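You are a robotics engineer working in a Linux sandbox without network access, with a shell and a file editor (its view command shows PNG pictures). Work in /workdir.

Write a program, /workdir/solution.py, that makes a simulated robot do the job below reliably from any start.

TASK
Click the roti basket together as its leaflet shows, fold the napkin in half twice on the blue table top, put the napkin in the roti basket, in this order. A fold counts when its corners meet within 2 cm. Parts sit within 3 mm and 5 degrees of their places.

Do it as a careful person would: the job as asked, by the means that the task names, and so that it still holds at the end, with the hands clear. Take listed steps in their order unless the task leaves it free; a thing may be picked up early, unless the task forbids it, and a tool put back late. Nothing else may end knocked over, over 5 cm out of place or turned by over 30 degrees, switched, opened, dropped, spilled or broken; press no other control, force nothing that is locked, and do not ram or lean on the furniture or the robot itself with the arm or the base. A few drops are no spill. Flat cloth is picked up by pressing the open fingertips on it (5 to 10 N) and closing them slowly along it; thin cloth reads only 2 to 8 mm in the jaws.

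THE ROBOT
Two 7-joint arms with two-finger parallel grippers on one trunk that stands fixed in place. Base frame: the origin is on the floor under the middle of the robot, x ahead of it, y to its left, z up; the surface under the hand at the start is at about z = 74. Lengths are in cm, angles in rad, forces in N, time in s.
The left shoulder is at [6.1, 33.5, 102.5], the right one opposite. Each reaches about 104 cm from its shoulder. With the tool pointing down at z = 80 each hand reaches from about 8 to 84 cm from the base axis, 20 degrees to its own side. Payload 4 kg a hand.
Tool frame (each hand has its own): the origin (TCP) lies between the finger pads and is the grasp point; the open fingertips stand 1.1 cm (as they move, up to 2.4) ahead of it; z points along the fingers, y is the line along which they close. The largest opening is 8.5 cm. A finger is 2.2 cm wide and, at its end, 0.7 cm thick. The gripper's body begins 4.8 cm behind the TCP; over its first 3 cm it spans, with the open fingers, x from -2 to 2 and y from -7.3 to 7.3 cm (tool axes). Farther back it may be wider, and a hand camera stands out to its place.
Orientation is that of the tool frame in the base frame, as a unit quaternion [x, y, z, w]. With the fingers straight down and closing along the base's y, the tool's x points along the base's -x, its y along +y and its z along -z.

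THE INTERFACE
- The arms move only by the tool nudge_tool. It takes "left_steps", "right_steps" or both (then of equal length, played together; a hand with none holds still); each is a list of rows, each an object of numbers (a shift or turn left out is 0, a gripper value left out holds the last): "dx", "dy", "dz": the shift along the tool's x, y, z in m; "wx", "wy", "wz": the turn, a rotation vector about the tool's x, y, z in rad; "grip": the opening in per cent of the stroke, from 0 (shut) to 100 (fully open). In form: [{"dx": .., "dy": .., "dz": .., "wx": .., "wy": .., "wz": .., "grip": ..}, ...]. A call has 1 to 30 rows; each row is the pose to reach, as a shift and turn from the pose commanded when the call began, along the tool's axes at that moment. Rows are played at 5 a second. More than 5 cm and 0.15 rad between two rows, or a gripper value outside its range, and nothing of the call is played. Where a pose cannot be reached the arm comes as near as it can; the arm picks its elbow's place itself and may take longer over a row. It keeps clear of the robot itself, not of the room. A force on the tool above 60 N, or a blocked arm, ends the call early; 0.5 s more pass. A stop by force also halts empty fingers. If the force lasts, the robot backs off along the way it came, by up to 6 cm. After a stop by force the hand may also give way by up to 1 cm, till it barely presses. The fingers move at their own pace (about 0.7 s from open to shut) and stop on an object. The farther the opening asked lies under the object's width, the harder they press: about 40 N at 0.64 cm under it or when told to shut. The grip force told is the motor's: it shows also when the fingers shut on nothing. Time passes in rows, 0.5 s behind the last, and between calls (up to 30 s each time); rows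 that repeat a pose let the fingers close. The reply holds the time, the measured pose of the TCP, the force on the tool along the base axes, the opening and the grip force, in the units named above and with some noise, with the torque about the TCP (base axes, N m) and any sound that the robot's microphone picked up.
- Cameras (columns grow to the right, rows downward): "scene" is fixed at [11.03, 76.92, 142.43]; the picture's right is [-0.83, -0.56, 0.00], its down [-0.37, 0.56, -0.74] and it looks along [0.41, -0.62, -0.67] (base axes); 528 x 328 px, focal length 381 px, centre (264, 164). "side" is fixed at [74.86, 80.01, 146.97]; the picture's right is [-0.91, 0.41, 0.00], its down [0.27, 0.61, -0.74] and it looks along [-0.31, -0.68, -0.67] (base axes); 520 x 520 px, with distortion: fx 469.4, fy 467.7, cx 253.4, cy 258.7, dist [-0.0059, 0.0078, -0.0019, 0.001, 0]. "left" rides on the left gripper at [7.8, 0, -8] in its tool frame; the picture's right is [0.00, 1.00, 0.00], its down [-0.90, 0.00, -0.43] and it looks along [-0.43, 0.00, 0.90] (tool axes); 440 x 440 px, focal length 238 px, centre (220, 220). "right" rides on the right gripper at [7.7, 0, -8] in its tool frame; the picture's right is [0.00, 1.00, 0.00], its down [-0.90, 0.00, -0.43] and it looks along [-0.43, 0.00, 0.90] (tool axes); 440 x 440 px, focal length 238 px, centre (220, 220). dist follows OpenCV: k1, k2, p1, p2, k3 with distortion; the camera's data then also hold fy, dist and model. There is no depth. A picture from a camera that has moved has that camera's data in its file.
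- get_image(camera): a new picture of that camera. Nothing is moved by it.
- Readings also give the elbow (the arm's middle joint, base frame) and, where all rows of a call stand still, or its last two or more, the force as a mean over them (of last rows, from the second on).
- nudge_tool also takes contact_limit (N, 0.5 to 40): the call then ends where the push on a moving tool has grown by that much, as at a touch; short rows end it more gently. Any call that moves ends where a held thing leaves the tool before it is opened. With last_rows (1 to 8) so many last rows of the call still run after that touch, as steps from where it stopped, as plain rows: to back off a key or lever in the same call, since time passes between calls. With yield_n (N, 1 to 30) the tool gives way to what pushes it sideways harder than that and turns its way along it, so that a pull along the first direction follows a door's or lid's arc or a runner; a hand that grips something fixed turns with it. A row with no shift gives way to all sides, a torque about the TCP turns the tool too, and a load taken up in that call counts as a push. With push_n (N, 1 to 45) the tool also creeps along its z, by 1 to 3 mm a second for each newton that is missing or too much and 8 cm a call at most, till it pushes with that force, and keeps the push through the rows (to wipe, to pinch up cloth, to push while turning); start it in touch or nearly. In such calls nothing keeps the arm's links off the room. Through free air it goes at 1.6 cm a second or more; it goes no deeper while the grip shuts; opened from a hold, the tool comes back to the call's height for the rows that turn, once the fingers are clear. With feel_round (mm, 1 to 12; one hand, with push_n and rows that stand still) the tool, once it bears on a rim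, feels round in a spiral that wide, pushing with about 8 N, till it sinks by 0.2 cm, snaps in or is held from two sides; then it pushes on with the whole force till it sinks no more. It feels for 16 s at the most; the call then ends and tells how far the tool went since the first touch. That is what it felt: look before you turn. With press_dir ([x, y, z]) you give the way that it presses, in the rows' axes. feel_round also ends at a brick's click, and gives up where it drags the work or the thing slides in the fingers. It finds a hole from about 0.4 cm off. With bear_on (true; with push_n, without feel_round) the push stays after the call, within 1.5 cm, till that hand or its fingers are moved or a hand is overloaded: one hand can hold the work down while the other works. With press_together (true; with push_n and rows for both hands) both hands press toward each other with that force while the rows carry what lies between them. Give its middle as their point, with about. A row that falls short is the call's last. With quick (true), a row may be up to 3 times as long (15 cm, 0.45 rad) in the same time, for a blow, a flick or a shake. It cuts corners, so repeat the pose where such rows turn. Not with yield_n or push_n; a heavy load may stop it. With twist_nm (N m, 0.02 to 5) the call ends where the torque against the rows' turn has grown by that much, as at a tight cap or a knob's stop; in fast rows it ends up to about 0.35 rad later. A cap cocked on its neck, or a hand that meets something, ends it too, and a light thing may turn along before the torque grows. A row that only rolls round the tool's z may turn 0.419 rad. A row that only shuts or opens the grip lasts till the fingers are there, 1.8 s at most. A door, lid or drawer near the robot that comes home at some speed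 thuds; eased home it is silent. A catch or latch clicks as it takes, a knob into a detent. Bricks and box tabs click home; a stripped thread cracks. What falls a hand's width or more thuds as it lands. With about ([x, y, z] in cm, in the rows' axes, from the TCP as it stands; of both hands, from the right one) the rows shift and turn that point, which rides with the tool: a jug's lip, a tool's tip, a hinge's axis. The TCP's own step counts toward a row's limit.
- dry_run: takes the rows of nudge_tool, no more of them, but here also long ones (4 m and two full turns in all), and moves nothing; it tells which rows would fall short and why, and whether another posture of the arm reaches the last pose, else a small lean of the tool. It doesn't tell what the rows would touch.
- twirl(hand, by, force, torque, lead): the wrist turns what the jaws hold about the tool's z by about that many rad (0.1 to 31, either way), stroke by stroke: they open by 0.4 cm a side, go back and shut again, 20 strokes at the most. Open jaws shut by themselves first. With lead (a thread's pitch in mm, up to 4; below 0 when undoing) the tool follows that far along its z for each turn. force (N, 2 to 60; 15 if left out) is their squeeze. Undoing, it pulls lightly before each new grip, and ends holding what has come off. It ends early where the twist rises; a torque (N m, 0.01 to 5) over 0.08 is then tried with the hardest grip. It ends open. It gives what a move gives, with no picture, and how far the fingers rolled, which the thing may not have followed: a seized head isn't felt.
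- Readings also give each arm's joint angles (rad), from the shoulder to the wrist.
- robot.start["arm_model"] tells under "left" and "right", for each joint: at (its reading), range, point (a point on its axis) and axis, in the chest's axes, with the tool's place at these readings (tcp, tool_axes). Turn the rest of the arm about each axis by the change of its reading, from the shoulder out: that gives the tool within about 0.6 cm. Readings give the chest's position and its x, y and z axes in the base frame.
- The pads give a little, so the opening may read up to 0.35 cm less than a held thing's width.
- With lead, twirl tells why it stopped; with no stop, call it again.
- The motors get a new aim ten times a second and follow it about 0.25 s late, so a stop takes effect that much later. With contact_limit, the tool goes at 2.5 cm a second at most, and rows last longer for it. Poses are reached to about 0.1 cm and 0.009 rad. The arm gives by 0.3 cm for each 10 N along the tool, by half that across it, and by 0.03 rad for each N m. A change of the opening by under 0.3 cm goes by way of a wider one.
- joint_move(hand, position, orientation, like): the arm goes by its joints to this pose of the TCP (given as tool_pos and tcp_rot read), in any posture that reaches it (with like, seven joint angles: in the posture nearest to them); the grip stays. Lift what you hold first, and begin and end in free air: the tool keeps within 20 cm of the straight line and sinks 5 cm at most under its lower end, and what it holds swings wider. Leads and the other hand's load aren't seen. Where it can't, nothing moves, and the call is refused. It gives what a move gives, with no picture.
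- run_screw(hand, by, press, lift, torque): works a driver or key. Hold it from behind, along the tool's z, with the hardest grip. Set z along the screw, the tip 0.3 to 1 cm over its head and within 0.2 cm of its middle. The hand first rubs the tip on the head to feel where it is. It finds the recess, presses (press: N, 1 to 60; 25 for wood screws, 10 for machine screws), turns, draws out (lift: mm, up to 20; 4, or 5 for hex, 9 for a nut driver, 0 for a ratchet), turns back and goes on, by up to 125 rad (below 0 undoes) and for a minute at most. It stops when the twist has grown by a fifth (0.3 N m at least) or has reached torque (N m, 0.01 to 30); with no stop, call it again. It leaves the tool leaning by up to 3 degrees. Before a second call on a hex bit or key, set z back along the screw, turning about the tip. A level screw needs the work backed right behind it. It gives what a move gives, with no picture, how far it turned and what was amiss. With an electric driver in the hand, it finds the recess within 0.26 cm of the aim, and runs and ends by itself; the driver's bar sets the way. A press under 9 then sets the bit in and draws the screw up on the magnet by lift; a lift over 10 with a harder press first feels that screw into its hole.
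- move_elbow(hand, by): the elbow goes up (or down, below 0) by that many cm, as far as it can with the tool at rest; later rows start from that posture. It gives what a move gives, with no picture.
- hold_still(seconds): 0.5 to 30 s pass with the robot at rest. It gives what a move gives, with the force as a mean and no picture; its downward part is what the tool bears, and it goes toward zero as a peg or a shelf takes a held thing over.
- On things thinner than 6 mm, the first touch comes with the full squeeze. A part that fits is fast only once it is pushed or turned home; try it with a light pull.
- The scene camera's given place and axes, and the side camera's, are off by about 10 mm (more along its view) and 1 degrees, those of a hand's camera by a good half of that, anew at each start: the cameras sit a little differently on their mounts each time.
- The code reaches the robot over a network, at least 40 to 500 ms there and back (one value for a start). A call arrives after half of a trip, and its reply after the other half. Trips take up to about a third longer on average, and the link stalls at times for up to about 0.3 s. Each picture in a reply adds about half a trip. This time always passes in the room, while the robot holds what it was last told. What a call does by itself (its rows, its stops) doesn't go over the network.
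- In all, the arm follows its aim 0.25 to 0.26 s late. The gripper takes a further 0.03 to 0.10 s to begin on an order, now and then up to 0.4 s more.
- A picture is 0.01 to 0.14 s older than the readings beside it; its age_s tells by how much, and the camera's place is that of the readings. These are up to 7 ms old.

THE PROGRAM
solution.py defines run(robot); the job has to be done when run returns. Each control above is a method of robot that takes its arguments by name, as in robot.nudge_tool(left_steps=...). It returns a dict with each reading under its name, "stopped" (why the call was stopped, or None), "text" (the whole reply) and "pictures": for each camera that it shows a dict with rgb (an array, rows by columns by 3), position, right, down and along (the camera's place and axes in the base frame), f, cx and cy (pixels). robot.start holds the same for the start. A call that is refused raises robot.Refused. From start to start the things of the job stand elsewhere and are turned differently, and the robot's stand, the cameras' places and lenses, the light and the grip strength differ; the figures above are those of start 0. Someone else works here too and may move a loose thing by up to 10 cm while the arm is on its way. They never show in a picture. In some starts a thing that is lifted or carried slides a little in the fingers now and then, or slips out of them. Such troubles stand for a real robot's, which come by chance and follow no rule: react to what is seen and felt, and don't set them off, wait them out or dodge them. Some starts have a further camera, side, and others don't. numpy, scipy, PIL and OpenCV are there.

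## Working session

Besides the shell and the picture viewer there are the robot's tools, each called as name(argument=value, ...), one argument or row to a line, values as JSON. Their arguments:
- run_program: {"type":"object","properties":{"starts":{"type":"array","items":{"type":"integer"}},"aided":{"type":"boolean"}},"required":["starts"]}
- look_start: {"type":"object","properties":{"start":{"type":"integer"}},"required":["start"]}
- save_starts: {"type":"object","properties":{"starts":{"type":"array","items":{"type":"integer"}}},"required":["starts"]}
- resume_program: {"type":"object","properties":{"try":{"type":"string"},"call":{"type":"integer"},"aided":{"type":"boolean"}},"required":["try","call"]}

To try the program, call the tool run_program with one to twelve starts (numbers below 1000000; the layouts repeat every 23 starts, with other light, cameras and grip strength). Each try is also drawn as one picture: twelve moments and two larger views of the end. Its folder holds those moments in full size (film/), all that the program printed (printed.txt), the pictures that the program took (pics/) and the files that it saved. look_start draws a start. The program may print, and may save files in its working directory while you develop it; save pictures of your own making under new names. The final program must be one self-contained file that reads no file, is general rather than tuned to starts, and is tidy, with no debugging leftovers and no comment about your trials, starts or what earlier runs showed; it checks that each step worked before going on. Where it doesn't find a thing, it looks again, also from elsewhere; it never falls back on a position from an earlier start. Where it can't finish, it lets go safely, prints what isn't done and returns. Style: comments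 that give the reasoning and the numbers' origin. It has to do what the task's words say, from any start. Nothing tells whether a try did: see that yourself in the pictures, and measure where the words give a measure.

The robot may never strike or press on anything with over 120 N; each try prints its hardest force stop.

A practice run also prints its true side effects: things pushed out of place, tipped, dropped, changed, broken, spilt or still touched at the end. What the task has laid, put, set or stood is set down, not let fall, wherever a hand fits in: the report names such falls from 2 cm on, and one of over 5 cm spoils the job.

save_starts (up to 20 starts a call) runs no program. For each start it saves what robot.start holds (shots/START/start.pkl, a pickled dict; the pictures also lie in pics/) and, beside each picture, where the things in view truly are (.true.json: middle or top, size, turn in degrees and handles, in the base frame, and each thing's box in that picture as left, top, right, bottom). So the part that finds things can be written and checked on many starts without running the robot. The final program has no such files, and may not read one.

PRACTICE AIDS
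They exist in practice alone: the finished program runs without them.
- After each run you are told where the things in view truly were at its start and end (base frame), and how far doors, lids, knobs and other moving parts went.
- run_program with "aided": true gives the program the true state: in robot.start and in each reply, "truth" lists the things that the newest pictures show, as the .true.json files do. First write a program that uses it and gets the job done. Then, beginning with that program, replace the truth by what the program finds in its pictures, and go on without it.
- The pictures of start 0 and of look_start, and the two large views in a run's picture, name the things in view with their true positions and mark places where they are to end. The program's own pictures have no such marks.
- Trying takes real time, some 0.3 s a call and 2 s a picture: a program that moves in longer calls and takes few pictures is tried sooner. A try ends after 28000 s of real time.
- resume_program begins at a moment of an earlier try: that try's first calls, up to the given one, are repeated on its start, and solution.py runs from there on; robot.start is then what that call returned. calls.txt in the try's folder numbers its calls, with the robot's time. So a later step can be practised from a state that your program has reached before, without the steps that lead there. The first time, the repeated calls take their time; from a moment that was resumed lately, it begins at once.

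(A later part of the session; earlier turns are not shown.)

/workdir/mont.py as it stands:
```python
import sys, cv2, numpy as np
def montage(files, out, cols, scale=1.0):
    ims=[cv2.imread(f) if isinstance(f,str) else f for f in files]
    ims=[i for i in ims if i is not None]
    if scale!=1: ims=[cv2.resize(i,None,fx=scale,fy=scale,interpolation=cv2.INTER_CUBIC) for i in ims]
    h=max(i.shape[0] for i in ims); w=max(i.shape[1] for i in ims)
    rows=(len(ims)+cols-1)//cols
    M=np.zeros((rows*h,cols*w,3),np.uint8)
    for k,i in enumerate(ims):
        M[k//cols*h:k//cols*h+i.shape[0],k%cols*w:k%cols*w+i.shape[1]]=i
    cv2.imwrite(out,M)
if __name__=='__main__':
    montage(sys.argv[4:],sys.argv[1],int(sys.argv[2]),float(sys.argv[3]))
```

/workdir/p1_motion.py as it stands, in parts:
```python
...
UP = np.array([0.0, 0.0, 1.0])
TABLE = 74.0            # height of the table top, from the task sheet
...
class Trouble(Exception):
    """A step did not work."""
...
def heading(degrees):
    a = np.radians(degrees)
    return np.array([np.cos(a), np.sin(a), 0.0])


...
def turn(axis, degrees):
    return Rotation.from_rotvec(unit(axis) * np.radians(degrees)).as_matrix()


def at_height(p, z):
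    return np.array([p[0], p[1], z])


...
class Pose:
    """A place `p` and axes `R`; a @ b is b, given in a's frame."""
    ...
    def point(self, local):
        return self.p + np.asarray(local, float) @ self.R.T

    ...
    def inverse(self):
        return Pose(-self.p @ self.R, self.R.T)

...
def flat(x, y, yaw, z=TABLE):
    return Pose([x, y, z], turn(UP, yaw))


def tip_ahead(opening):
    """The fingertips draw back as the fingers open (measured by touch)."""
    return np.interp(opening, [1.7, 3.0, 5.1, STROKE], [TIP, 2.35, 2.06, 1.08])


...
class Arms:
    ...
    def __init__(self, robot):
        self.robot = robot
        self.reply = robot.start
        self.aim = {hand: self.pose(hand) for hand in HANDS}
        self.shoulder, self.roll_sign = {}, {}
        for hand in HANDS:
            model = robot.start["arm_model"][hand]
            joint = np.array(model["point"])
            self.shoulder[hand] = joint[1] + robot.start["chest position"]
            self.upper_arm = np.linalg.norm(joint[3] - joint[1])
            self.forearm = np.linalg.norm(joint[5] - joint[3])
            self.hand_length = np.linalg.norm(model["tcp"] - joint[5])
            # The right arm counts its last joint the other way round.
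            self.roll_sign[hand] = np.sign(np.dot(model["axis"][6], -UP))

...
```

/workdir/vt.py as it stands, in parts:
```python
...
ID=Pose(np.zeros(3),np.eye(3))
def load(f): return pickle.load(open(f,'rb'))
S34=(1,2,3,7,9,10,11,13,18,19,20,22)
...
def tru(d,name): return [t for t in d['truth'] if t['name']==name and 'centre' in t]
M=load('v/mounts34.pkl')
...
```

View /workdir/v/a.png

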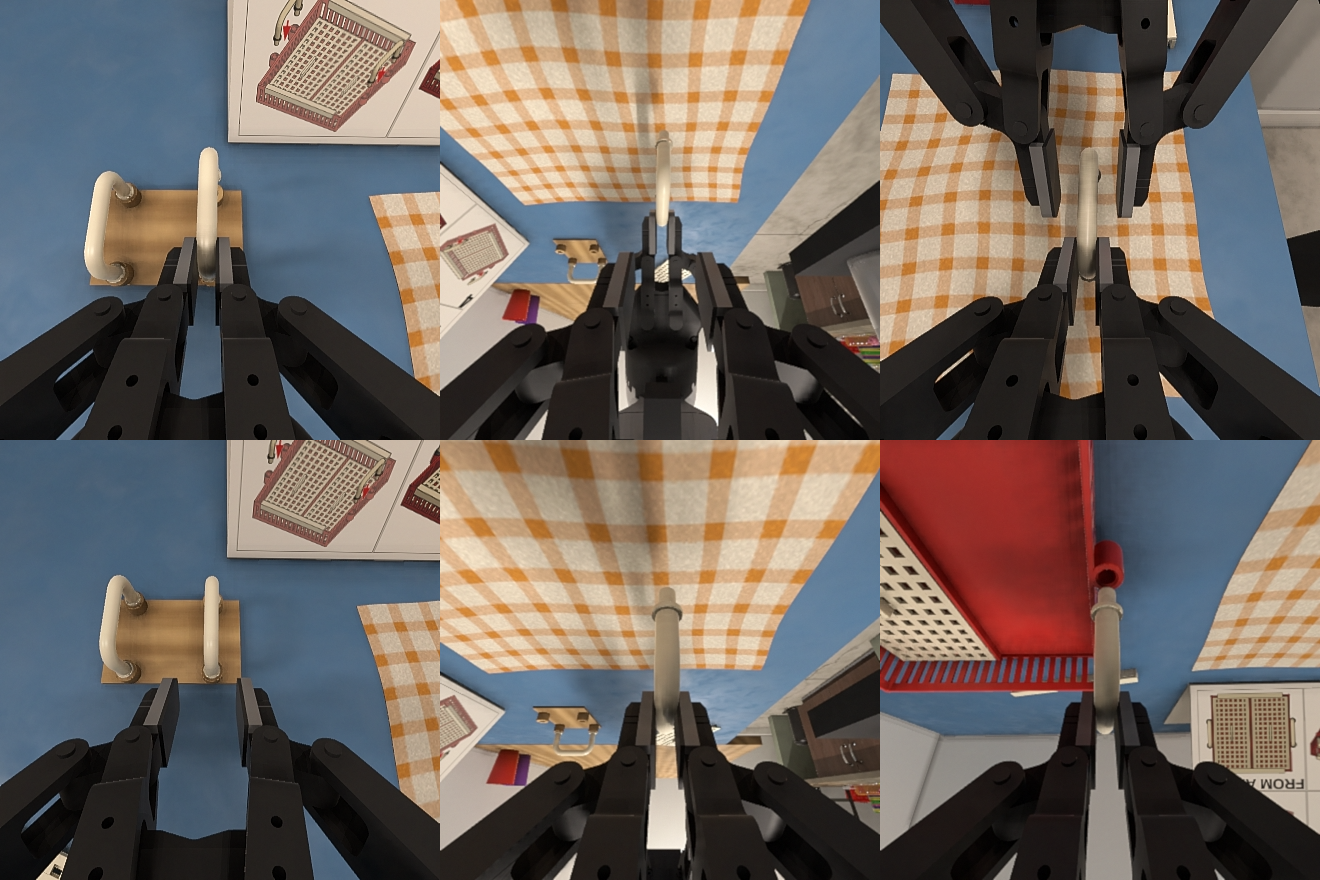

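```bash
cd /workdir && cat > p2_vision.py <<'E'


# ------------------------------------------------------------------ pictures

def small_pose(numbers):
    """A shift in cm and a rotation vector in degrees."""
    axes = Rotation.from_rotvec(np.radians(numbers[3:])).as_matrix()
    return Pose(numbers[:3], axes)


def ramp(value, low, high):
    return np.clip((value - low) / (high - low), 0, 1)


def read(image, pixels):
    """The image's values at a table of pixels; 0 outside of it."""
    pixels = np.clip(pixels, -9, 9999).astype(np.float32)
    return cv2.remap(image, pixels[..., 0], pixels[..., 1], cv2.INTER_LINEAR)


def lattice(middle, half, cell):
    """Points of a level square about `middle`; rows run along x."""
    steps = np.arange(-round(half / cell), round(half / cell) + 1) * cell
    return middle + np.stack(np.broadcast_arrays(steps[:, None], steps, 0.0), -1)


def peak_offset(before, peak, after):
    return 0.5 * (before - after) / np.minimum(before - 2 * peak + after, -1e-9)


def largest_patch(mask):
    _, labels, stats, _ = cv2.connectedComponentsWithStats(mask.astype(np.uint8))
    if len(stats) < 2:
        return mask
    return labels == 1 + stats[1:, cv2.CC_STAT_AREA].argmax()


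def colours(rgb):
    """Maps from 0 to 1 of the colours of the job's things. Ratios of channels
    do not change with the light's strength. Once the table top is balanced to
    a fixed blue, (R-G)/(R+G) is 0.53 on the basket and 0.2 at most elsewhere;
    (B-R)/(B+R) is 0.24 on the table, -0.11 on cream parts, -0.33 on wood."""
    rgb = cv2.GaussianBlur(rgb, (0, 0), 0.6) + 2
    table = rgb[(rgb[..., 2] > 1.3 * rgb[..., 0]) & (rgb[..., 1] > 50)]
    if len(table) > 0.03 * rgb[..., 0].size:
        rgb *= [0.755, 1, 1.235] / np.median(table / table[:, 1:2], axis=0)
    r, g, b = cv2.split(rgb)
    blue = ramp((b - r) / (b + r), 0.03, 0.15) * ramp(g, 25, 40)
    red = ramp((r - g) / (r + g), 0.27, 0.43)
    tan = ramp((r - b) / (r + b), 0.18, 0.28) * (1 - red)
    grey = ramp(1 - blue - red - tan, 0, 1)
    pale = grey * ramp(g, 60, 95)
    relief = np.tanh(8 * (g / cv2.GaussianBlur(g, (0, 0), 6) - 1))
    return dict(blue=blue, red=red, tan=tan, grey=grey, pale=pale, relief=relief)


def fingers(opening):
    """Corners of the pads and linkages in the tool's frame, as four bodies."""
    gap, tip = opening / 2, tip_ahead(opening)
    # Back from the tip, inner side, outer side, half width; from pictures.
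    pad = [(0, gap, gap + 0.7, 1.1), (3.7, gap, gap + 1.1, 1.2)]
    linkage = [(3.7, gap + 0.3, gap + 1.2, 1.3), (4.9, gap + 0.4, gap + 3.2, 1.5),
               (8.6, 0.9, 6.6, 1.6)]
    return [np.array([(x, sign * y, tip - back) for back, *sides, half in body
                      for x in (-half, half) for y in sides])
            for sign in (1, -1) for body in (pad, linkage)]


class View:
    """A hand camera's picture. `mount` sets the camera's told place right."""

    def __init__(self, picture, mount, tool, opening):
        self.rgb = picture["rgb"].astype(np.float32)
        self.focal = picture["f"]
        # The told centre counts from the picture's corner, OpenCV from the
        # middle of the first pixel.
        self.centre = np.array([picture["cx"], picture["cy"]]) - 0.5
        axes = np.column_stack([picture[k] for k in ("right", "down", "along")])
        self.told = Pose(picture["position"], Rotation.from_matrix(axes).as_matrix())
        self.camera = self.told @ mount
        self.clear = np.ones(self.rgb.shape[:2], np.float32)
        for body in fingers(opening):
            self.hide(tool.point(body))
        self.colour = {name: seen * self.clear
                       for name, seen in colours(self.rgb).items()}

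    def project(self, points):
        local = self.camera.local(points)
        depth = np.maximum(local[..., 2:], 1e-3)
        return local[..., :2] / depth * self.focal + self.centre

    def cast(self, pixels, z):
        """Where the rays through the pixels meet the level z."""
        slope = (pixels - self.centre) / self.focal
        rays = np.insert(slope, 2, 1.0, axis=-1) @ self.camera.R.T
        return self.camera.p + rays * ((z - self.camera.p[2]) / rays[..., 2:])

    def sample(self, image, points):
        return read(image, self.project(points))

    def hide(self, points):
        """Marks the picture of a convex body as no use for what lies behind."""
        points = points[self.camera.local(points)[:, 2] > 1]
        if len(points):
            hull = cv2.convexHull(self.project(points).round().astype(np.int32))
            cv2.fillConvexPoly(self.clear, hull, 0)
            cv2.polylines(self.clear, [hull], True, 0, 5)


# -------------------------------------------------------------------- shapes

class Shape:
    """How a thing looks, in its own frame; sizes are measured in pictures.

    rest: height of the origin when the thing stands on the table.
    half: half its length and width.
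    marks: (colour, weight, points on one level), to find it by.
    outline: edge points, each with the normals of the two faces that meet
        there, to measure it by; `colour` lies inside of it.
    core: balls (middle, radius) within it that hide parts of the outline."""

    def __init__(self, name, rest, half, marks, outline=None, colour=None, core=()):
        self.name, self.rest, self.half, self.marks = name, rest, half, marks
        self.outline, self.colour, self.core = outline, colour, core


def spread(xs, ys, z=0.0):
    return np.array([(x, y, z) for x in xs for y in ys], float)


def frame(half_x, half_y, z, step=0.7):
    """Points round a rectangle, and the outward normal at each."""
    points, normals = [], []
    for way in (0, 90, 180, 270):
        depth, half = (half_y, half_x) if way % 180 else (half_x, half_y)
        count = max(round(2 * half / step), 5 if half < depth / 5 else 1)
        for along in half * ((2 * np.arange(count) + 1) / count - 1):
            points.append(depth * heading(way) + along * heading(way + 90) + z * UP)
            normals.append(heading(way))
    return np.array(points), np.array(normals)


def edges(points, first, second):
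    return np.stack(np.broadcast_arrays(points, first, second), 1)


def box_edges(half_x, half_y, thickness):
    top, out = frame(half_x, half_y, 0, 0.5)
    return np.vstack([edges(top, out, UP), edges(top - thickness * UP, out, -UP)])


def ring_edges(middle, radius, face):
    out = np.array([heading(a) for a in range(0, 360, 20)])
    return edges(middle + radius * out, out, face)


def tube_edges(path, radius):
    """A round tube along a path in the plane y = 0, cut into flat faces."""
    def normals(angles):
        return np.array([[turn(along, a) @ [0, 1, 0] for a in angles]
                         for along in np.gradient(path, axis=0)])

    angles = np.arange(0, 360, 15)
    out = normals(angles)
    skin = path[:, None] + radius * out
    lengthwise = (skin, normals(angles - 7.5), normals(angles + 7.5))
    across = ((skin[1:] + skin[:-1]) / 2, out[1:], out[:-1])
    return np.vstack([edges(*(part.reshape(-1, 3) for part in family))
                      for family in (lengthwise, across)])


def basket_shape():
    """Origin under the floor's middle, x to a wall with sockets."""
    rim, out = frame(10.33, 10.33, 4.4)
    sockets = spread((-10.92, 10.92), (-3.21, 3.21), 4.5)
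    outline = [edges(rim, out, UP), edges(rim - 0.45 * out, -out, UP),
               edges(rim - 0.13 * out - 4.4 * UP, out, -UP)]
    outline += [ring_edges(socket, 0.78, UP) for socket in sockets]
    rings = np.vstack([sockets + 0.5 * heading(a) for a in range(0, 360, 60)])
    marks = [("red", 1.3, spread((-10.1, 10.1), np.arange(-10, 10.1, 0.5), 4.5)),
             ("red", 0.3, rings), ("red", -0.3, rings[:, [1, 0, 2]]),
             ("red", -0.6, frame(10.9, 10.9, 4.5)[0]),
             ("red", -0.6, frame(10.9, 10.9, 0)[0])]
    return Shape("basket", 0.0, (11.7, 10.7), marks, np.vstack(outline), "red")


def grid_shape():
    """Origin on the plate's top, x along it. The holes under the fin and
    over the two rails are left out."""
    along, across = np.arange(-7, 8) * 1.263, np.arange(-2, 3) * 1.273
    holes = spread(along, across)
    holes = holes[(abs(holes[:, 0]) > 3) | (holes[:, 1] != 0)]
    sides, out = frame(0.32, 0.32, 0)
    outline = [box_edges(9.76, 4.77, 0.1)]
    for hole, face in itertools.product(holes, (UP, -UP)):
        outline.append(edges(hole + sides, -out, face))
    crossings = spread(along[1:] - 0.63, np.arange(-2.5, 3) * 1.273)
    marks = [("relief", 0.35, crossings), ("relief", -0.35, holes),
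             ("pale", 0.3, frame(9.5, 4.5, 0)[0]),
             ("pale", -0.3, frame(10.4, 5.4, 0)[0])]
    return Shape("grid", 0.8, (9.8, 4.8), marks, np.vstack(outline), "pale")


def trim_shape():
    """Origin on the top, x along it."""
    along, across = np.arange(-8.2, 8.3, 0.2), (-0.3, 0, 0.3)
    top, beside = spread(along, across, -0.3), spread(along, (-1.5, 1.5), -0.3)
    marks = [("pale", 0.6, top), ("tan", -0.5, top), ("blue", 0.4, beside),
             ("red", 0.4, beside), ("pale", -0.3, beside),
             ("pale", -0.2, spread((-9.2, -8.9, 8.9, 9.2), across, -0.3))]
    return Shape("trim", 1.3, (8.5, 0.6), marks, box_edges(8.49, 0.6, 1.25), "pale")


def handle_shape():
    """Origin on the bar's axis, x along it; it rests in its holder. Each leg
    ends in a collar and a peg."""
    bend = [(1.78 + 1.44 * np.sin(a), 0, 1.44 * (np.cos(a) - 1))
            for a in np.radians(np.arange(0, 91, 7.5))]
    half = np.array([(x, 0, 0) for x in np.arange(0.15, 1.7, 0.3)] + bend
                    + [(3.22, 0, -z) for z in np.arange(1.7, 3.3, 0.3)])
    path = np.vstack([half[::-1] * [-1, 1, 1], half])
    outline, core = [tube_edges(path, 0.51)], [(p, 0.48) for p in path]
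    for x in (-3.22, 3.22):
        peg = np.array([(x, 0, -z) for z in np.arange(3.8, 4.9, 0.2)])
        outline += [ring_edges([x, 0, -3.32], 0.69, UP), tube_edges(peg, 0.4),
                    ring_edges([x, 0, -3.6], 0.69, -UP),
                    ring_edges([x, 0, -4.95], 0.38, -UP)]
        core += [(np.array([x, 0, -3.46]) + 0.5 * heading(a), 0.16) for a in range(0, 360, 20)]
        core += [(p, 0.36) for p in peg[:-1]]
    bar = np.arange(-2.6, 2.7, 0.2)
    marks = [("pale", 1.0, spread(bar, (-0.2, 0.2))), ("pale", -0.5, spread(bar, (-1, 1)))]
    return Shape("handle", 5.25, (3.9, 0.7), marks, np.vstack(outline), "grey", core)


def holder_shape():
    """The wooden block that the handles stand in; origin on its top, x along
    their bars."""
    marks = [("tan", 0.75, spread(np.arange(-3.8, 3.9, 0.4), (-5.6, -1.5, 0, 1.5, 5.6))),
             ("blue", 0.35, frame(5.2, 6.9, 0)[0]), ("tan", -0.75, frame(5.2, 6.9, 0)[0]),
             ("blue", -0.35, frame(3.9, 5.6, 0)[0])]
    return Shape("holder", 0.8, (4.3, 6.0), marks)


def napkin_shape():
    inside = spread(*[np.arange(-13.5, 14, 0.75)] * 2)
    marks = [("tan", 0.7, inside), ("pale", 0.3, inside), ("blue", -0.6, frame(14, 14, 0)[0]),
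             ("blue", 0.6, frame(16, 16, 0)[0]), ("tan", -0.6, frame(16, 16, 0)[0])]
    return Shape("napkin", 0.1, (15.2, 15.2), marks)


def leaflet_shape():
    """The board that leans back by 36 degrees; origin in the middle of its
    foot, x along the foot, and the board toward -y."""
    along = np.arange(-20.5, 21, 0.5)
    marks = [("pale", 0.5, spread(along, [-0.5], 0.7)), ("tan", -0.5, spread(along, [-0.5], 0.7)),
             ("blue", 0.5, spread(along, [0.7])), ("pale", -0.3, spread(along, [0.7]))]
    for z in (1, 4):
        marks += [("blue", -0.3, spread(along, [-0.73 * z], z)),
                  ("pale", -0.1, spread((-22.5, -21.7, 21.7, 22.5), [-0.73 * z], z))]
    return Shape("leaflet", 0.0, (21, 0), marks)


BASKET, GRID, TRIM, HANDLE = basket_shape(), grid_shape(), trim_shape(), handle_shape()
HOLDER, NAPKIN, LEAFLET = holder_shape(), napkin_shape(), leaflet_shape()


# ------------------------------------------------------------------- finding

def search(view, shape, middle, half, count=1):
    """The poses on the table within `half` of `middle` where the shape's marks
    fit best, each with its score, which is about 1 for a clear sight."""
    cell = 0.2 if max(shape.half) < 11 else 0.3
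    size = int(max(np.hypot(*points.T[:2]).max() for *_, points in shape.marks) / cell) + 2
    half = round(half / cell) * cell
    maps = [view.sample(view.colour[colour], lattice(
        at_height(middle, TABLE + shape.rest + points[0, 2]), half + size * cell, cell))
        for colour, _, points in shape.marks]
    best, yaws = -9.0, 0.0
    for yaw in np.arange(0, 180, 3.0):
        score = 0
        for seen, (_, weight, points) in zip(maps, shape.marks):
            cells = np.round((points @ turn(UP, yaw).T)[:, :2] / cell).astype(int)
            kernel = np.zeros((2 * size + 1,) * 2, np.float32)
            np.add.at(kernel, tuple(cells.T + size), weight / len(points))
            score = score + cv2.matchTemplate(seen, kernel, cv2.TM_CCORR)
        best, yaws = np.maximum(score, best), np.where(score > best, yaw, yaws)
    places, found = lattice(middle, half, cell), []
    for _ in range(count):
        at = np.unravel_index(best.argmax(), best.shape)
        pose = flat(*places[at][:2], yaws[at], TABLE + shape.rest)
        found.append((best[at], pose))
        taken = np.multiply(shape.half, (1.6, 1)) + 1.5
        best[(abs(pose.local(places)[..., :2]) < taken).all(-1)] = -9
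    return found


def silhouette(view, shape, pose):
    """The edge points with one face to the camera and one away from it, their
    pixels, and the picture's direction out of the thing at each."""
    points, first, second = shape.outline.transpose(1, 0, 2)
    sight = pose.local(view.camera.p) - points
    sight /= np.linalg.norm(sight, axis=1, keepdims=True)
    a, b = np.sum(first * sight, 1), np.sum(second * sight, 1)
    pixels = view.project(pose.point(points))
    keep = (a * b < 0) & (read(view.clear, pixels[None])[0] > 0.99)
    if shape.core:
        middles, radii = map(np.array, zip(*shape.core))
        passes = np.cross(points[keep, None] - middles, sight[keep, None])
        keep[keep] = (np.linalg.norm(passes, axis=2) > radii).all(1)
    # This blend of the two normals is square to the line of sight.
    out = (first * abs(b)[:, None] + second * abs(a)[:, None])[keep]
    out = (out @ pose.R.T @ view.camera.R)[:, :2]
    return points[keep], pixels[keep], out / np.linalg.norm(out, axis=1, keepdims=True)


def find_edges(view, colour, pixels, out, reach):
    """How far out from each pixel the colour ends, and how clearly. The colour
    tells which step in the picture is the edge; the step's steepest place,
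    which blur does not shift, tells where it is."""
    offsets = np.arange(-reach - 2.5, reach + 2.6, 0.5)
    lines = pixels[:, None] + offsets[:, None] * out[:, None]
    rgb, own = read(view.rgb, lines), read(view.colour[colour], lines)
    slope = np.linalg.norm(rgb[:, 2:] - rgb[:, :-2], axis=-1)
    before, here, after = slope[:, 3:-5], slope[:, 4:-4], slope[:, 5:-3]
    clearly = (own[:, :-10] - own[:, 10:]) * read(view.clear, lines)[:, 10:]
    clearly *= ramp(here, 4, 16) * (here >= before) * (here >= after)
    offsets = offsets[5:-5]
    column = (clearly * np.sqrt(here) * (1 - 0.4 * (offsets / reach) ** 2)).argmax(1)
    at = np.arange(len(pixels)), column
    fine = np.clip(peak_offset(before[at], here[at], after[at]), -1, 1)
    return offsets[column] + 0.5 * fine, ramp(clearly[at], 0.2, 0.7)


def fit(view, shape, pose, freedom, axes=None, reaches=(8, 4, 2)):
    """Moves the pose till the shape's outline lies on the picture's edges.
    `freedom` is how far it may be off along and about `axes`, or its own.
    Returns it with its support: the share of the outline that met an edge."""
    pivot = Pose(pose.p, pose.R if axes is None else axes)
    inner = pivot.inverse() @ pose

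    def moved(numbers):
        return pivot @ small_pose(numbers * freedom) @ inner

    def gaps(numbers):
        return np.sum(view.project(moved(numbers).point(points)) * out, 1) - goal

    def misses(numbers):
        # Stray edges count little. All edges together weigh as much as 40
        # good to 0.3 pixels, since neighbours share their errors.
        soft = np.arcsinh(gaps(numbers) / (0.2 * reach)) * 0.2 * reach
        return np.r_[soft / 0.3 * np.sqrt(40 * weight / (weight.sum() + 20)), numbers]

    numbers = np.zeros(6)
    for reach in reaches:
        points, pixels, out = silhouette(view, shape, moved(numbers))
        if len(points) < 10:
            return pose, 0.0
        offset, weight = find_edges(view, shape.colour, pixels, out, reach)
        goal = np.sum(pixels * out, 1) + offset
        numbers = least_squares(misses, numbers, max_nfev=12).x
    # The few points on a thin thing's ends count as much as its long sides.
    met = weight * (abs(gaps(numbers)) < 1.2)
    quarter = np.round(np.arctan2(*out.T) / (np.pi / 2)) % 4
    view.last = (pixels, out, offset, weight, gaps(numbers), points)  #DEV
    return moved(numbers), np.mean([met[quarter == q].mean() for q in set(quarter)])


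def table_bounds(views):
    """The blue top's near edge (x) and right end (y)."""
    points = lattice(np.array([65, 0, TABLE]), 90, 0.5)
    blue = np.max([view.sample(view.colour["blue"], points) for view in views], 0)
    top = points[largest_patch(blue > 0.7)]
    if len(top) < 2000:
        raise Trouble("the blue table top is not in sight")
    return np.percentile(top[:, :2], 0.2, axis=0)


# --------------------------------------------------------------- calibration

def match_checks(views, pairs, middle, slack):
    """Pixels that show the same spot of the napkin in two views, as rows of
    (view, view, pixel, pixel); sought within `slack` mm of each other."""
    cell, half = 0.1, 14
    points = lattice(middle, 15, cell)
    maps, usable = [], []
    for view in views:
        checks = np.log(view.sample(view.rgb, points)[..., 2] + 10)
        maps.append(cv2.GaussianBlur(checks, (0, 0), 1) - cv2.GaussianBlur(checks, (0, 0), 6))
        cloth = view.sample(view.colour["tan"] + view.colour["pale"], points) > 0.5
        usable.append(cv2.erode(cloth.astype(np.uint8), np.ones((2 * half + 13,) * 2),
                                borderValue=0))
    rim = half + slack
    spots = np.arange(rim, len(points) - rim, 20)
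    rows = []
    for (i, j), a, b in itertools.product(pairs, spots, spots):
        if not (usable[i][a, b] and usable[j][a, b]):
            continue
        likeness = cv2.matchTemplate(
            maps[j][a - rim:a + rim + 1, b - rim:b + rim + 1],
            maps[i][a - half:a + half + 1, b - half:b + half + 1], cv2.TM_CCOEFF_NORMED)
        u, w = np.unravel_index(likeness.argmax(), likeness.shape)
        if likeness[u, w] > 0.8 and 0 < min(u, w) and max(u, w) < 2 * slack:
            shift = np.array([u - slack + peak_offset(*likeness[u - 1:u + 2, w]),
                              w - slack + peak_offset(*likeness[u, w - 1:w + 2]), 0])
            rows.append((i, j, *views[i].project(points[a, b]),
                         *views[j].project(points[a, b] + cell * shift)))
    return np.array(rows).reshape(-1, 6)


def fit_mount(views, middle):
    """The camera's error on its mount, as the one that makes all views of the
    flat, checked napkin agree; None if they don't. The checks repeat every
    3 cm, so views from like sides come first, and several depths are tried."""
    def misses(numbers):
        ends = np.zeros((2, len(rows), 3))
        for k, view in enumerate(views):
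            view.camera = view.told @ small_pose(numbers)
            for end in (0, 1):
                own = rows[:, end] == k
                ends[end, own] = view.cast(rows[own, 2 + 2 * end:4 + 2 * end], middle[2])
        return np.r_[(ends[0] - ends[1])[:, :2].ravel(), 0.03 * numbers]

    pairs = list(itertools.combinations(range(len(views)), 2))
    alike = [(i, j) for i, j in pairs if views[i].told.R[:, 0] @ views[j].told.R[:, 0] > 0.3]
    for depth in (0, -1.2, 1.2):
        numbers, rows = np.array([0, 0, depth, 0, 0, 0.0]), np.zeros((0, 6))
        for some, slack in ((alike, 14), (pairs, 12), (pairs, 6), (pairs, 3)):
            misses(numbers)
            rows = match_checks(views, some, middle, slack)
            numbers = least_squares(misses, numbers, loss="cauchy",
                                    f_scale=0.3 if slack > 10 else 0.03).x
        if np.sum(abs(misses(numbers)) < 0.04) > max(1.3 * len(rows), 700):
            return small_pose(numbers)
    return None
E
python - <<'E'
s=open('/workdir/vt.py').read()
a=s.index('def V('); b=s.index('NAME=')
s=s[:a]+'''def tool_of(d): h=d['cam']; return Pose(d['last'][h+'_tool_pos'],Rotation.from_quat(d['last'][h+'_tcp_rot']).as_matrix())
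def mk(d,m):
    v=View(d['pic'],m,tool_of(d),d['last'][d['cam']+'_opening']); v.tool=tool_of(d); return v
def V(s,n):
    f=glob.glob(f'runs/034_start{s}/{n:02d}_*.pkl' if isinstance(n,int) else f'runs/034_start{s}/*{n}*.pkl'); d=load(sorted(f)[0]); m=M[s,d['cam'][0]]
    return mk(d,small_pose(np.r_[m[:3],np.degrees(m[3:])])),d
def nums(P): return np.r_[P.p,np.degrees(Rotation.from_matrix(P.R).as_rotvec())]
'''+s[b:]
open('/workdir/vt.py','w').write(s)
E
cat > t3.py <<'E'
exec(open('vt.py').read())
rng=np.random.default_rng(1)
for s in S34:
    o=''
    for h in 'lr':
        D=[load(f) for f in sorted(glob.glob(f'runs/034_start{s}/*_cal_{h}.pkl'))]; N=at_height(tru(D[0],'napkin')[0]['centre'],74.1)+[*rng.normal(0,1,2),0]
        m=M[s,h]; m=small_pose(np.r_[m[:3],np.degrees(m[3:])]); want=small_pose(rng.normal(0,1,6)*[.6,.6,1.3,.8,.8,.8])
        Vs=[mk(d,ID) for d in D]
        for v in Vs: v.told=v.told@m@want.inverse()
        t=time.time(); r=fit_mount(Vs,N); o+=f'| {nums(want)[:3]} '+(str(abs(nums(want.inverse()@r)).reshape(2,3).max(1)) if r else 'FAIL')+' %.1f '%(time.time()-t)
    Vs=[V(s,1),V(s,2)]; T=[t for v,d in Vs for t in d['truth']]
    tb=[t for t in T if t['name']=='blue table top'][0]['top']; o+=f"| table {table_bounds([v for v,d in Vs])-[tb[0]-34,tb[1]-60.75]}"
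    N=np.mean([t for t in T if t['name']=='napkin'][0]['own_corners'],0)
    for v,d in Vs:
        F=search(v,NAPKIN,np.array([58,0,0.]),25,2); o+=f' nap {F[0][0]:.2f} {(F[0][1].p-N)[:2]}'
    for v,d in Vs:
        F=search(v,LEAFLET,np.array([75,0,0.]),25,1); o+=f' leaf {F[0][0]:.2f} {F[0][1].p[:2]} {F[0][1].yaw:.0f}'
    print(s,o,[(t['centre'][:2],t['yaw']) for t in T if 'leaflet' in t['name']][:1])
E
python t3.py
```

```text
1 | [ 0.2  -0.78  1.18] [0.01 0.02] 1.7 | [ 0.02  0.33 -0.96] [0.01 0.01] 1.8 | table [-1.    6.95] nap 0.49 [ 0.12 -0.1 ] nap 0.87 [ 0.12 -0.4 ] leaf 0.51 [67.5  1.2] 0 leaf 0.53 [67.2  1.8] 3 []
2 | [-0.47 -0.15  0.01] [0.   0.01] 1.3 | [-0.1  -0.25  0.28] [0.   0.02] 1.3 | table [-1.   -0.55] nap 0.90 [ 0.4  -0.52] nap 0.84 [ 0.4  -0.52] leaf 0.79 [76.2 -2.7] 93 leaf 0.99 [76.2 -3.9] 93 []
3 | [ 0.39  0.4  -0.67] [0.01 0.09] 1.2 | [-0.04 -0.57 -0.13] [0.   0.01] 1.5 | table [-1.   -0.55] nap 1.01 [ 0.4  -0.28] nap 0.75 [ 1.   -0.58] leaf 1.00 [82.5 13.8] 87 leaf 0.61 [82.2  2.7] 84 []
7 | [ 0.19 -0.49  0.95] [0.01 0.01] 1.9 | [-0.75 -0.19  0.07] [0.   0.04] 1.6 | table [-1.   -0.55] nap 0.82 [0.3  0.15] nap 1.01 [ 0.3  -0.15] leaf 1.00 [78.  3.] 84 leaf 0.76 [78.   2.7] 84 []
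9 | [ 0.14  0.46 -2.14] [0.   0.01] 2.1 | [ 0.15  0.54 -0.45] [0.01 0.04] 1.7 | table [-0.5  -1.05] nap 0.72 [0.38 0.03] nap 1.01 [ 0.38 -0.27] leaf 0.60 [88.2  4.5] 87 leaf 0.70 [ 86.7 -14.1] 90 []
10 | [-0.98 -0.72  1.15] [0.02 0.11] 1.9 | [ 0.53  0.15 -0.12] [0.01 0.03] 2.2 | table [-1.   -0.55] nap 0.76 [ 0.4  -0.17] nap 0.98 [ 0.4  -0.17] leaf 0.80 [66.3 -1.5] 90 leaf 1.00 [66.  -3.3] 90 []
11 | [-0.86  0.2  -0.85] [0.   0.03] 2.0 | [-0.53 -0.91  2.28] [0.01 0.01] 2.0 | table [-1.    4.45] nap 0.65 [0.17 0.12] nap 0.99 [ 0.48 -0.18] leaf 0.74 [81.   4.8] 84 leaf 1.00 [80.1 -8.7] 84 []
13 | [ 0.02  0.01 -0.93] [0. 0.] 2.1 | [-1.48  0.37  3.31] [0.   0.03] 2.1 | table [-0.5   4.45] nap 0.60 [ 0.67 -0.07] nap 1.00 [ 0.38 -0.07] leaf 0.83 [82.5 -1.2] 96 leaf 1.00 [81.9 -3.6] 96 []
18 | [-0.21  0.32 -0.53] [0.   0.01] 2.1 | [ 0.   -0.67 -1.42] [0.   0.03] 2.1 | table [-1.   -0.05] nap 0.67 [ 0.67 -0.52] nap 0.94 [ 0.38 -0.22] leaf 0.79 [71.1 -3.9] 93 leaf 1.00 [70.8 -6. ] 93 []
19 | [-0.14  0.26  0.37] [0.01 0.04] 2.1 | [-0.23  0.98 -1.53] [0.01 0.02] 1.9 | table [-0.5  -0.55] nap 0.69 [0.58 0.08] nap 0.96 [ 0.58 -0.22] leaf 0.82 [76.2 -1.5] 84 leaf 0.96 [76.5 -2.7] 84 []
20 | [-0.38  0.14  0.91] [0.01 0.01] 1.9 | [-0.04  0.07 -0.04] [0.   0.02] 2.0 | table [-1.   -0.55] nap 0.96 [ 0.4  -0.07] nap 0.78 [ 0.4  -0.67] leaf 0.97 [71.7  3.6] 93 leaf 0.84 [71.7  0.9] 93 []
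22 | [0.38 0.79 0.64] [0.   0.02] 2.0 | [-0.47  0.05 -2.02] [0.   0.01] 2.1 | table [-1.   -1.05] nap 0.83 [0.27 0.18] nap 0.98 [ 0.58 -0.12] leaf 0.87 [81.6 -0.6] 93 leaf 1.00 [81.9 -3. ] 93 []
```

```bash
cd /workdir && python - <<'E'
import re,glob
R={}
for f in glob.glob('runs/034_start*/log.txt'):
    for b in open(f).read().split('== ')[1:]:
        k=b.split()[0]; t=re.search(r'touch (\w+) off \((.*?)\) above (\S+).*? F (\[.*?\]).*',b)
        if not t: continue
        P=[f"{m[1]}:{m[2]}{'S' if 'snap' in m[0] else ''}" for m in re.finditer(r'(push\d+|feel) above (\S+).*',b)]
        r=re.search(r'RES.*err (\[.*?\]) (\S+)',b)
        R.setdefault(k,[]).append(f"{f[14:-8]:>2} r{b.split()[5]} ({t[2]}) {t[1][0]} {t[3]}{'S' if 'snap' in t[0] else ''} {' '.join(P)} {re.sub(' +',' ',r[1]) if r else ''}")
for k in('trim','handle'):
    print(k); print('\n'.join(sorted(R[k])))
print([x.split(')')[1][:8] for x in sorted(R['grid'])])
E
```

```text
trim
 1 r0 (0, 0) F -0.04S push8:-0.05 [0. 0.1 0.05]
 1 r0 (0, 0) F 0.08S push8:0.04 [ 0. 0. -0.05]
 2 r0 (0, 0) F 1.07 push8:-1.14 [ 2.54 -10.01 -3.75]
 2 r0 (0, 0) T 0.13 push8:-0.00S [-0.08 -0.1 -0.05]
 3 r0 (0, 0) T 0.04 push8:-0.08S [-0.1 0. -0.05]
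 3 r20 (0, 0) T 0.16 push8:0.02 [ 0. -0. -0.05]
 7 r0 (0, 0) T 0.10 push8:-0.09S [ 0. 0. -0.05]
 7 r0 (0, 0) T 0.10 push8:0.00S [0.1 0.1 0.05]
 9 r-20 (0, 0.15) F 0.81 push8:-0.08S [-0.02 -0. -0.05]
 9 r0 (0, 0.15) F 0.85 push8:-0.59 [-0. 3.32 -3.65]
10 r0 (0.3, 0) T 0.08 push8:-0.23 [ 0.36 -0.09 -0.15]
10 r10 (0.3, 0) T -0.01 push8:-0.64 [ 0.45 0.02 -0.05]
11 r0 (0, 0.3) F 0.71 push8:0.70 push14:0.63 feel:0.46 [ 0.08 0.99 -2.45]
11 r0 (0, 0.3) F 0.85 push8:0.15 [ 0.54 3.39 -3.75]
13 r0 (0, 0) T 0.04 push8:-0.06S [-0.1 -0.1 -0.05]
13 r20 (0, 0) T 0.11 push8:-0.07S [0. 0. 0.05]
18 r0 (0, 0) T 0.03 push8:-0.21S [-0.02 0.1 0.05]
18 r10 (0, 0) F 1.36 push8:1.09 push14:0.59 feel:-0.90S [-0.02 0.04 -0.05]
19 r0 (0, 0) F 0.01S push8:-0.06 [0.08 0.1 0.05]
19 r0 (0, 0) F 0.06S push8:-0.02 [ 0.02 -0. -0.05]
20 r0 (0.15, 0) F 0.70 push8:-0.63 [ 0.7 -0.1 -0.15]
20 r0 (0.15, 0) T 0.03 push8:-0.15S [ 0. -0.1 -0.05]
22 r-20 (0.3, 0) T 0.06 push8:-0.01 [ 0.42 -0.01 -0.05]
22 r0 (0.3, 0) F 0.18 push8:0.04 [0.38 0.09 0.15]
handle
 1 r0 (0, 0) T 0.07 push8:-0.01S [ 0. 0.1 -0.1]
 1 r0 (0, 0) T 0.14 push8:-0.02S [ 0.1 -0.2 0.1]
 2 r0 (0, 0) F 0.04S push8:-0.34 [-0.03 0.06 0.1 ]
 2 r0 (0, 0) T 0.07 push8:-0.05S [ 0.03 -0.06 0. ]
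 3 r0 (0, 0) F 0.99 push8:-0.28S [ 0. -0.1 0. ]
 3 r0 (0, 0) T 0.06S push8:0.00 [-0.1 0.1 0. ]
 7 r0 (0, 0) F 0.82 push8:-0.20 [-0. 1. 0.5]
 7 r0 (0, 0) T 0.10 push8:-0.03S [0. 0.1 0.1]
 9 r0 (0, 0.15) F 1.18 push8:0.55 push14:-0.91 [ 0.05 -0.03 0.1 ]
 9 r0 (0, 0.15) T 0.11 push8:-0.01S [-0.03 0.08 0.1 ]
10 r0 (0.3, 0) F 1.12 push8:0.31 push14:-2.04 [-0.3 -4.1 -5.5]
10 r0 (0.3, 0) F 1.15 push8:0.29 push14:-1.68 [0.2 0.8 0.8]
11 r0 (0, 0.3) F 1.05 push8:-0.17S [ 0.07 -0.09 -0.1 ]
11 r0 (0, 0.3) F 1.13 push8:-0.11S [-0.07 0.09 0.1 ]
13 r0 (0, 0) F 0.14 push8:-0.04S [0. 0.1 0.1]
13 r0 (0, 0) T 0.12 push8:-0.09S [ 0. -0.1 0. ]
18 r0 (0, 0) F 1.02 push8:-0.41 [-1.72 3.95 -5.5 ]
18 r0 (0, 0) T 0.04 push8:-0.10S [0.05 0.05 0. ]
19 r0 (0, 0) F 0.10S push8:-0.01 [0.01 0.1 0.1 ]
19 r0 (0, 0) T 0.10 push8:-0.11S [0.09 0. 0. ]
20 r0 (0.15, 0) F 0.31 push8:-0.67S [0.1 0.1 0. ]
20 r0 (0.15, 0) F 1.01 push8:-0.08S [-0.1 -0.1 0. ]
22 r0 (0.3, 0) F 1.05 push8:-0.09S [-0.02 -0.09 0.1 ]
22 r0 (0.3, 0) F 1.84 push8:1.80 push14:1.80 feel:1.40 [-0.15 3.9 -0.4 ]
[' T 0.03 ', ' T 0.06 ', ' T 0.09 ', ' T 0.16 ', ' T 0.02 ', ' T 0.07 ', ' T -0.01', ' T 0.06 ', ' F 0.17 ', ' T 0.24 ', ' F 3.44 ', ' T -0.09', ' F 0.25 ', ' F 0.35 ', ' F 0.13 ', ' T 0.08 ', ' T -0.01', ' T 0.09 ', ' T 0.03 ', ' T 0.08 ', ' F 0.09 ', ' T -0.03', ' T 0.10 ', ' T 0.14 ']
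```

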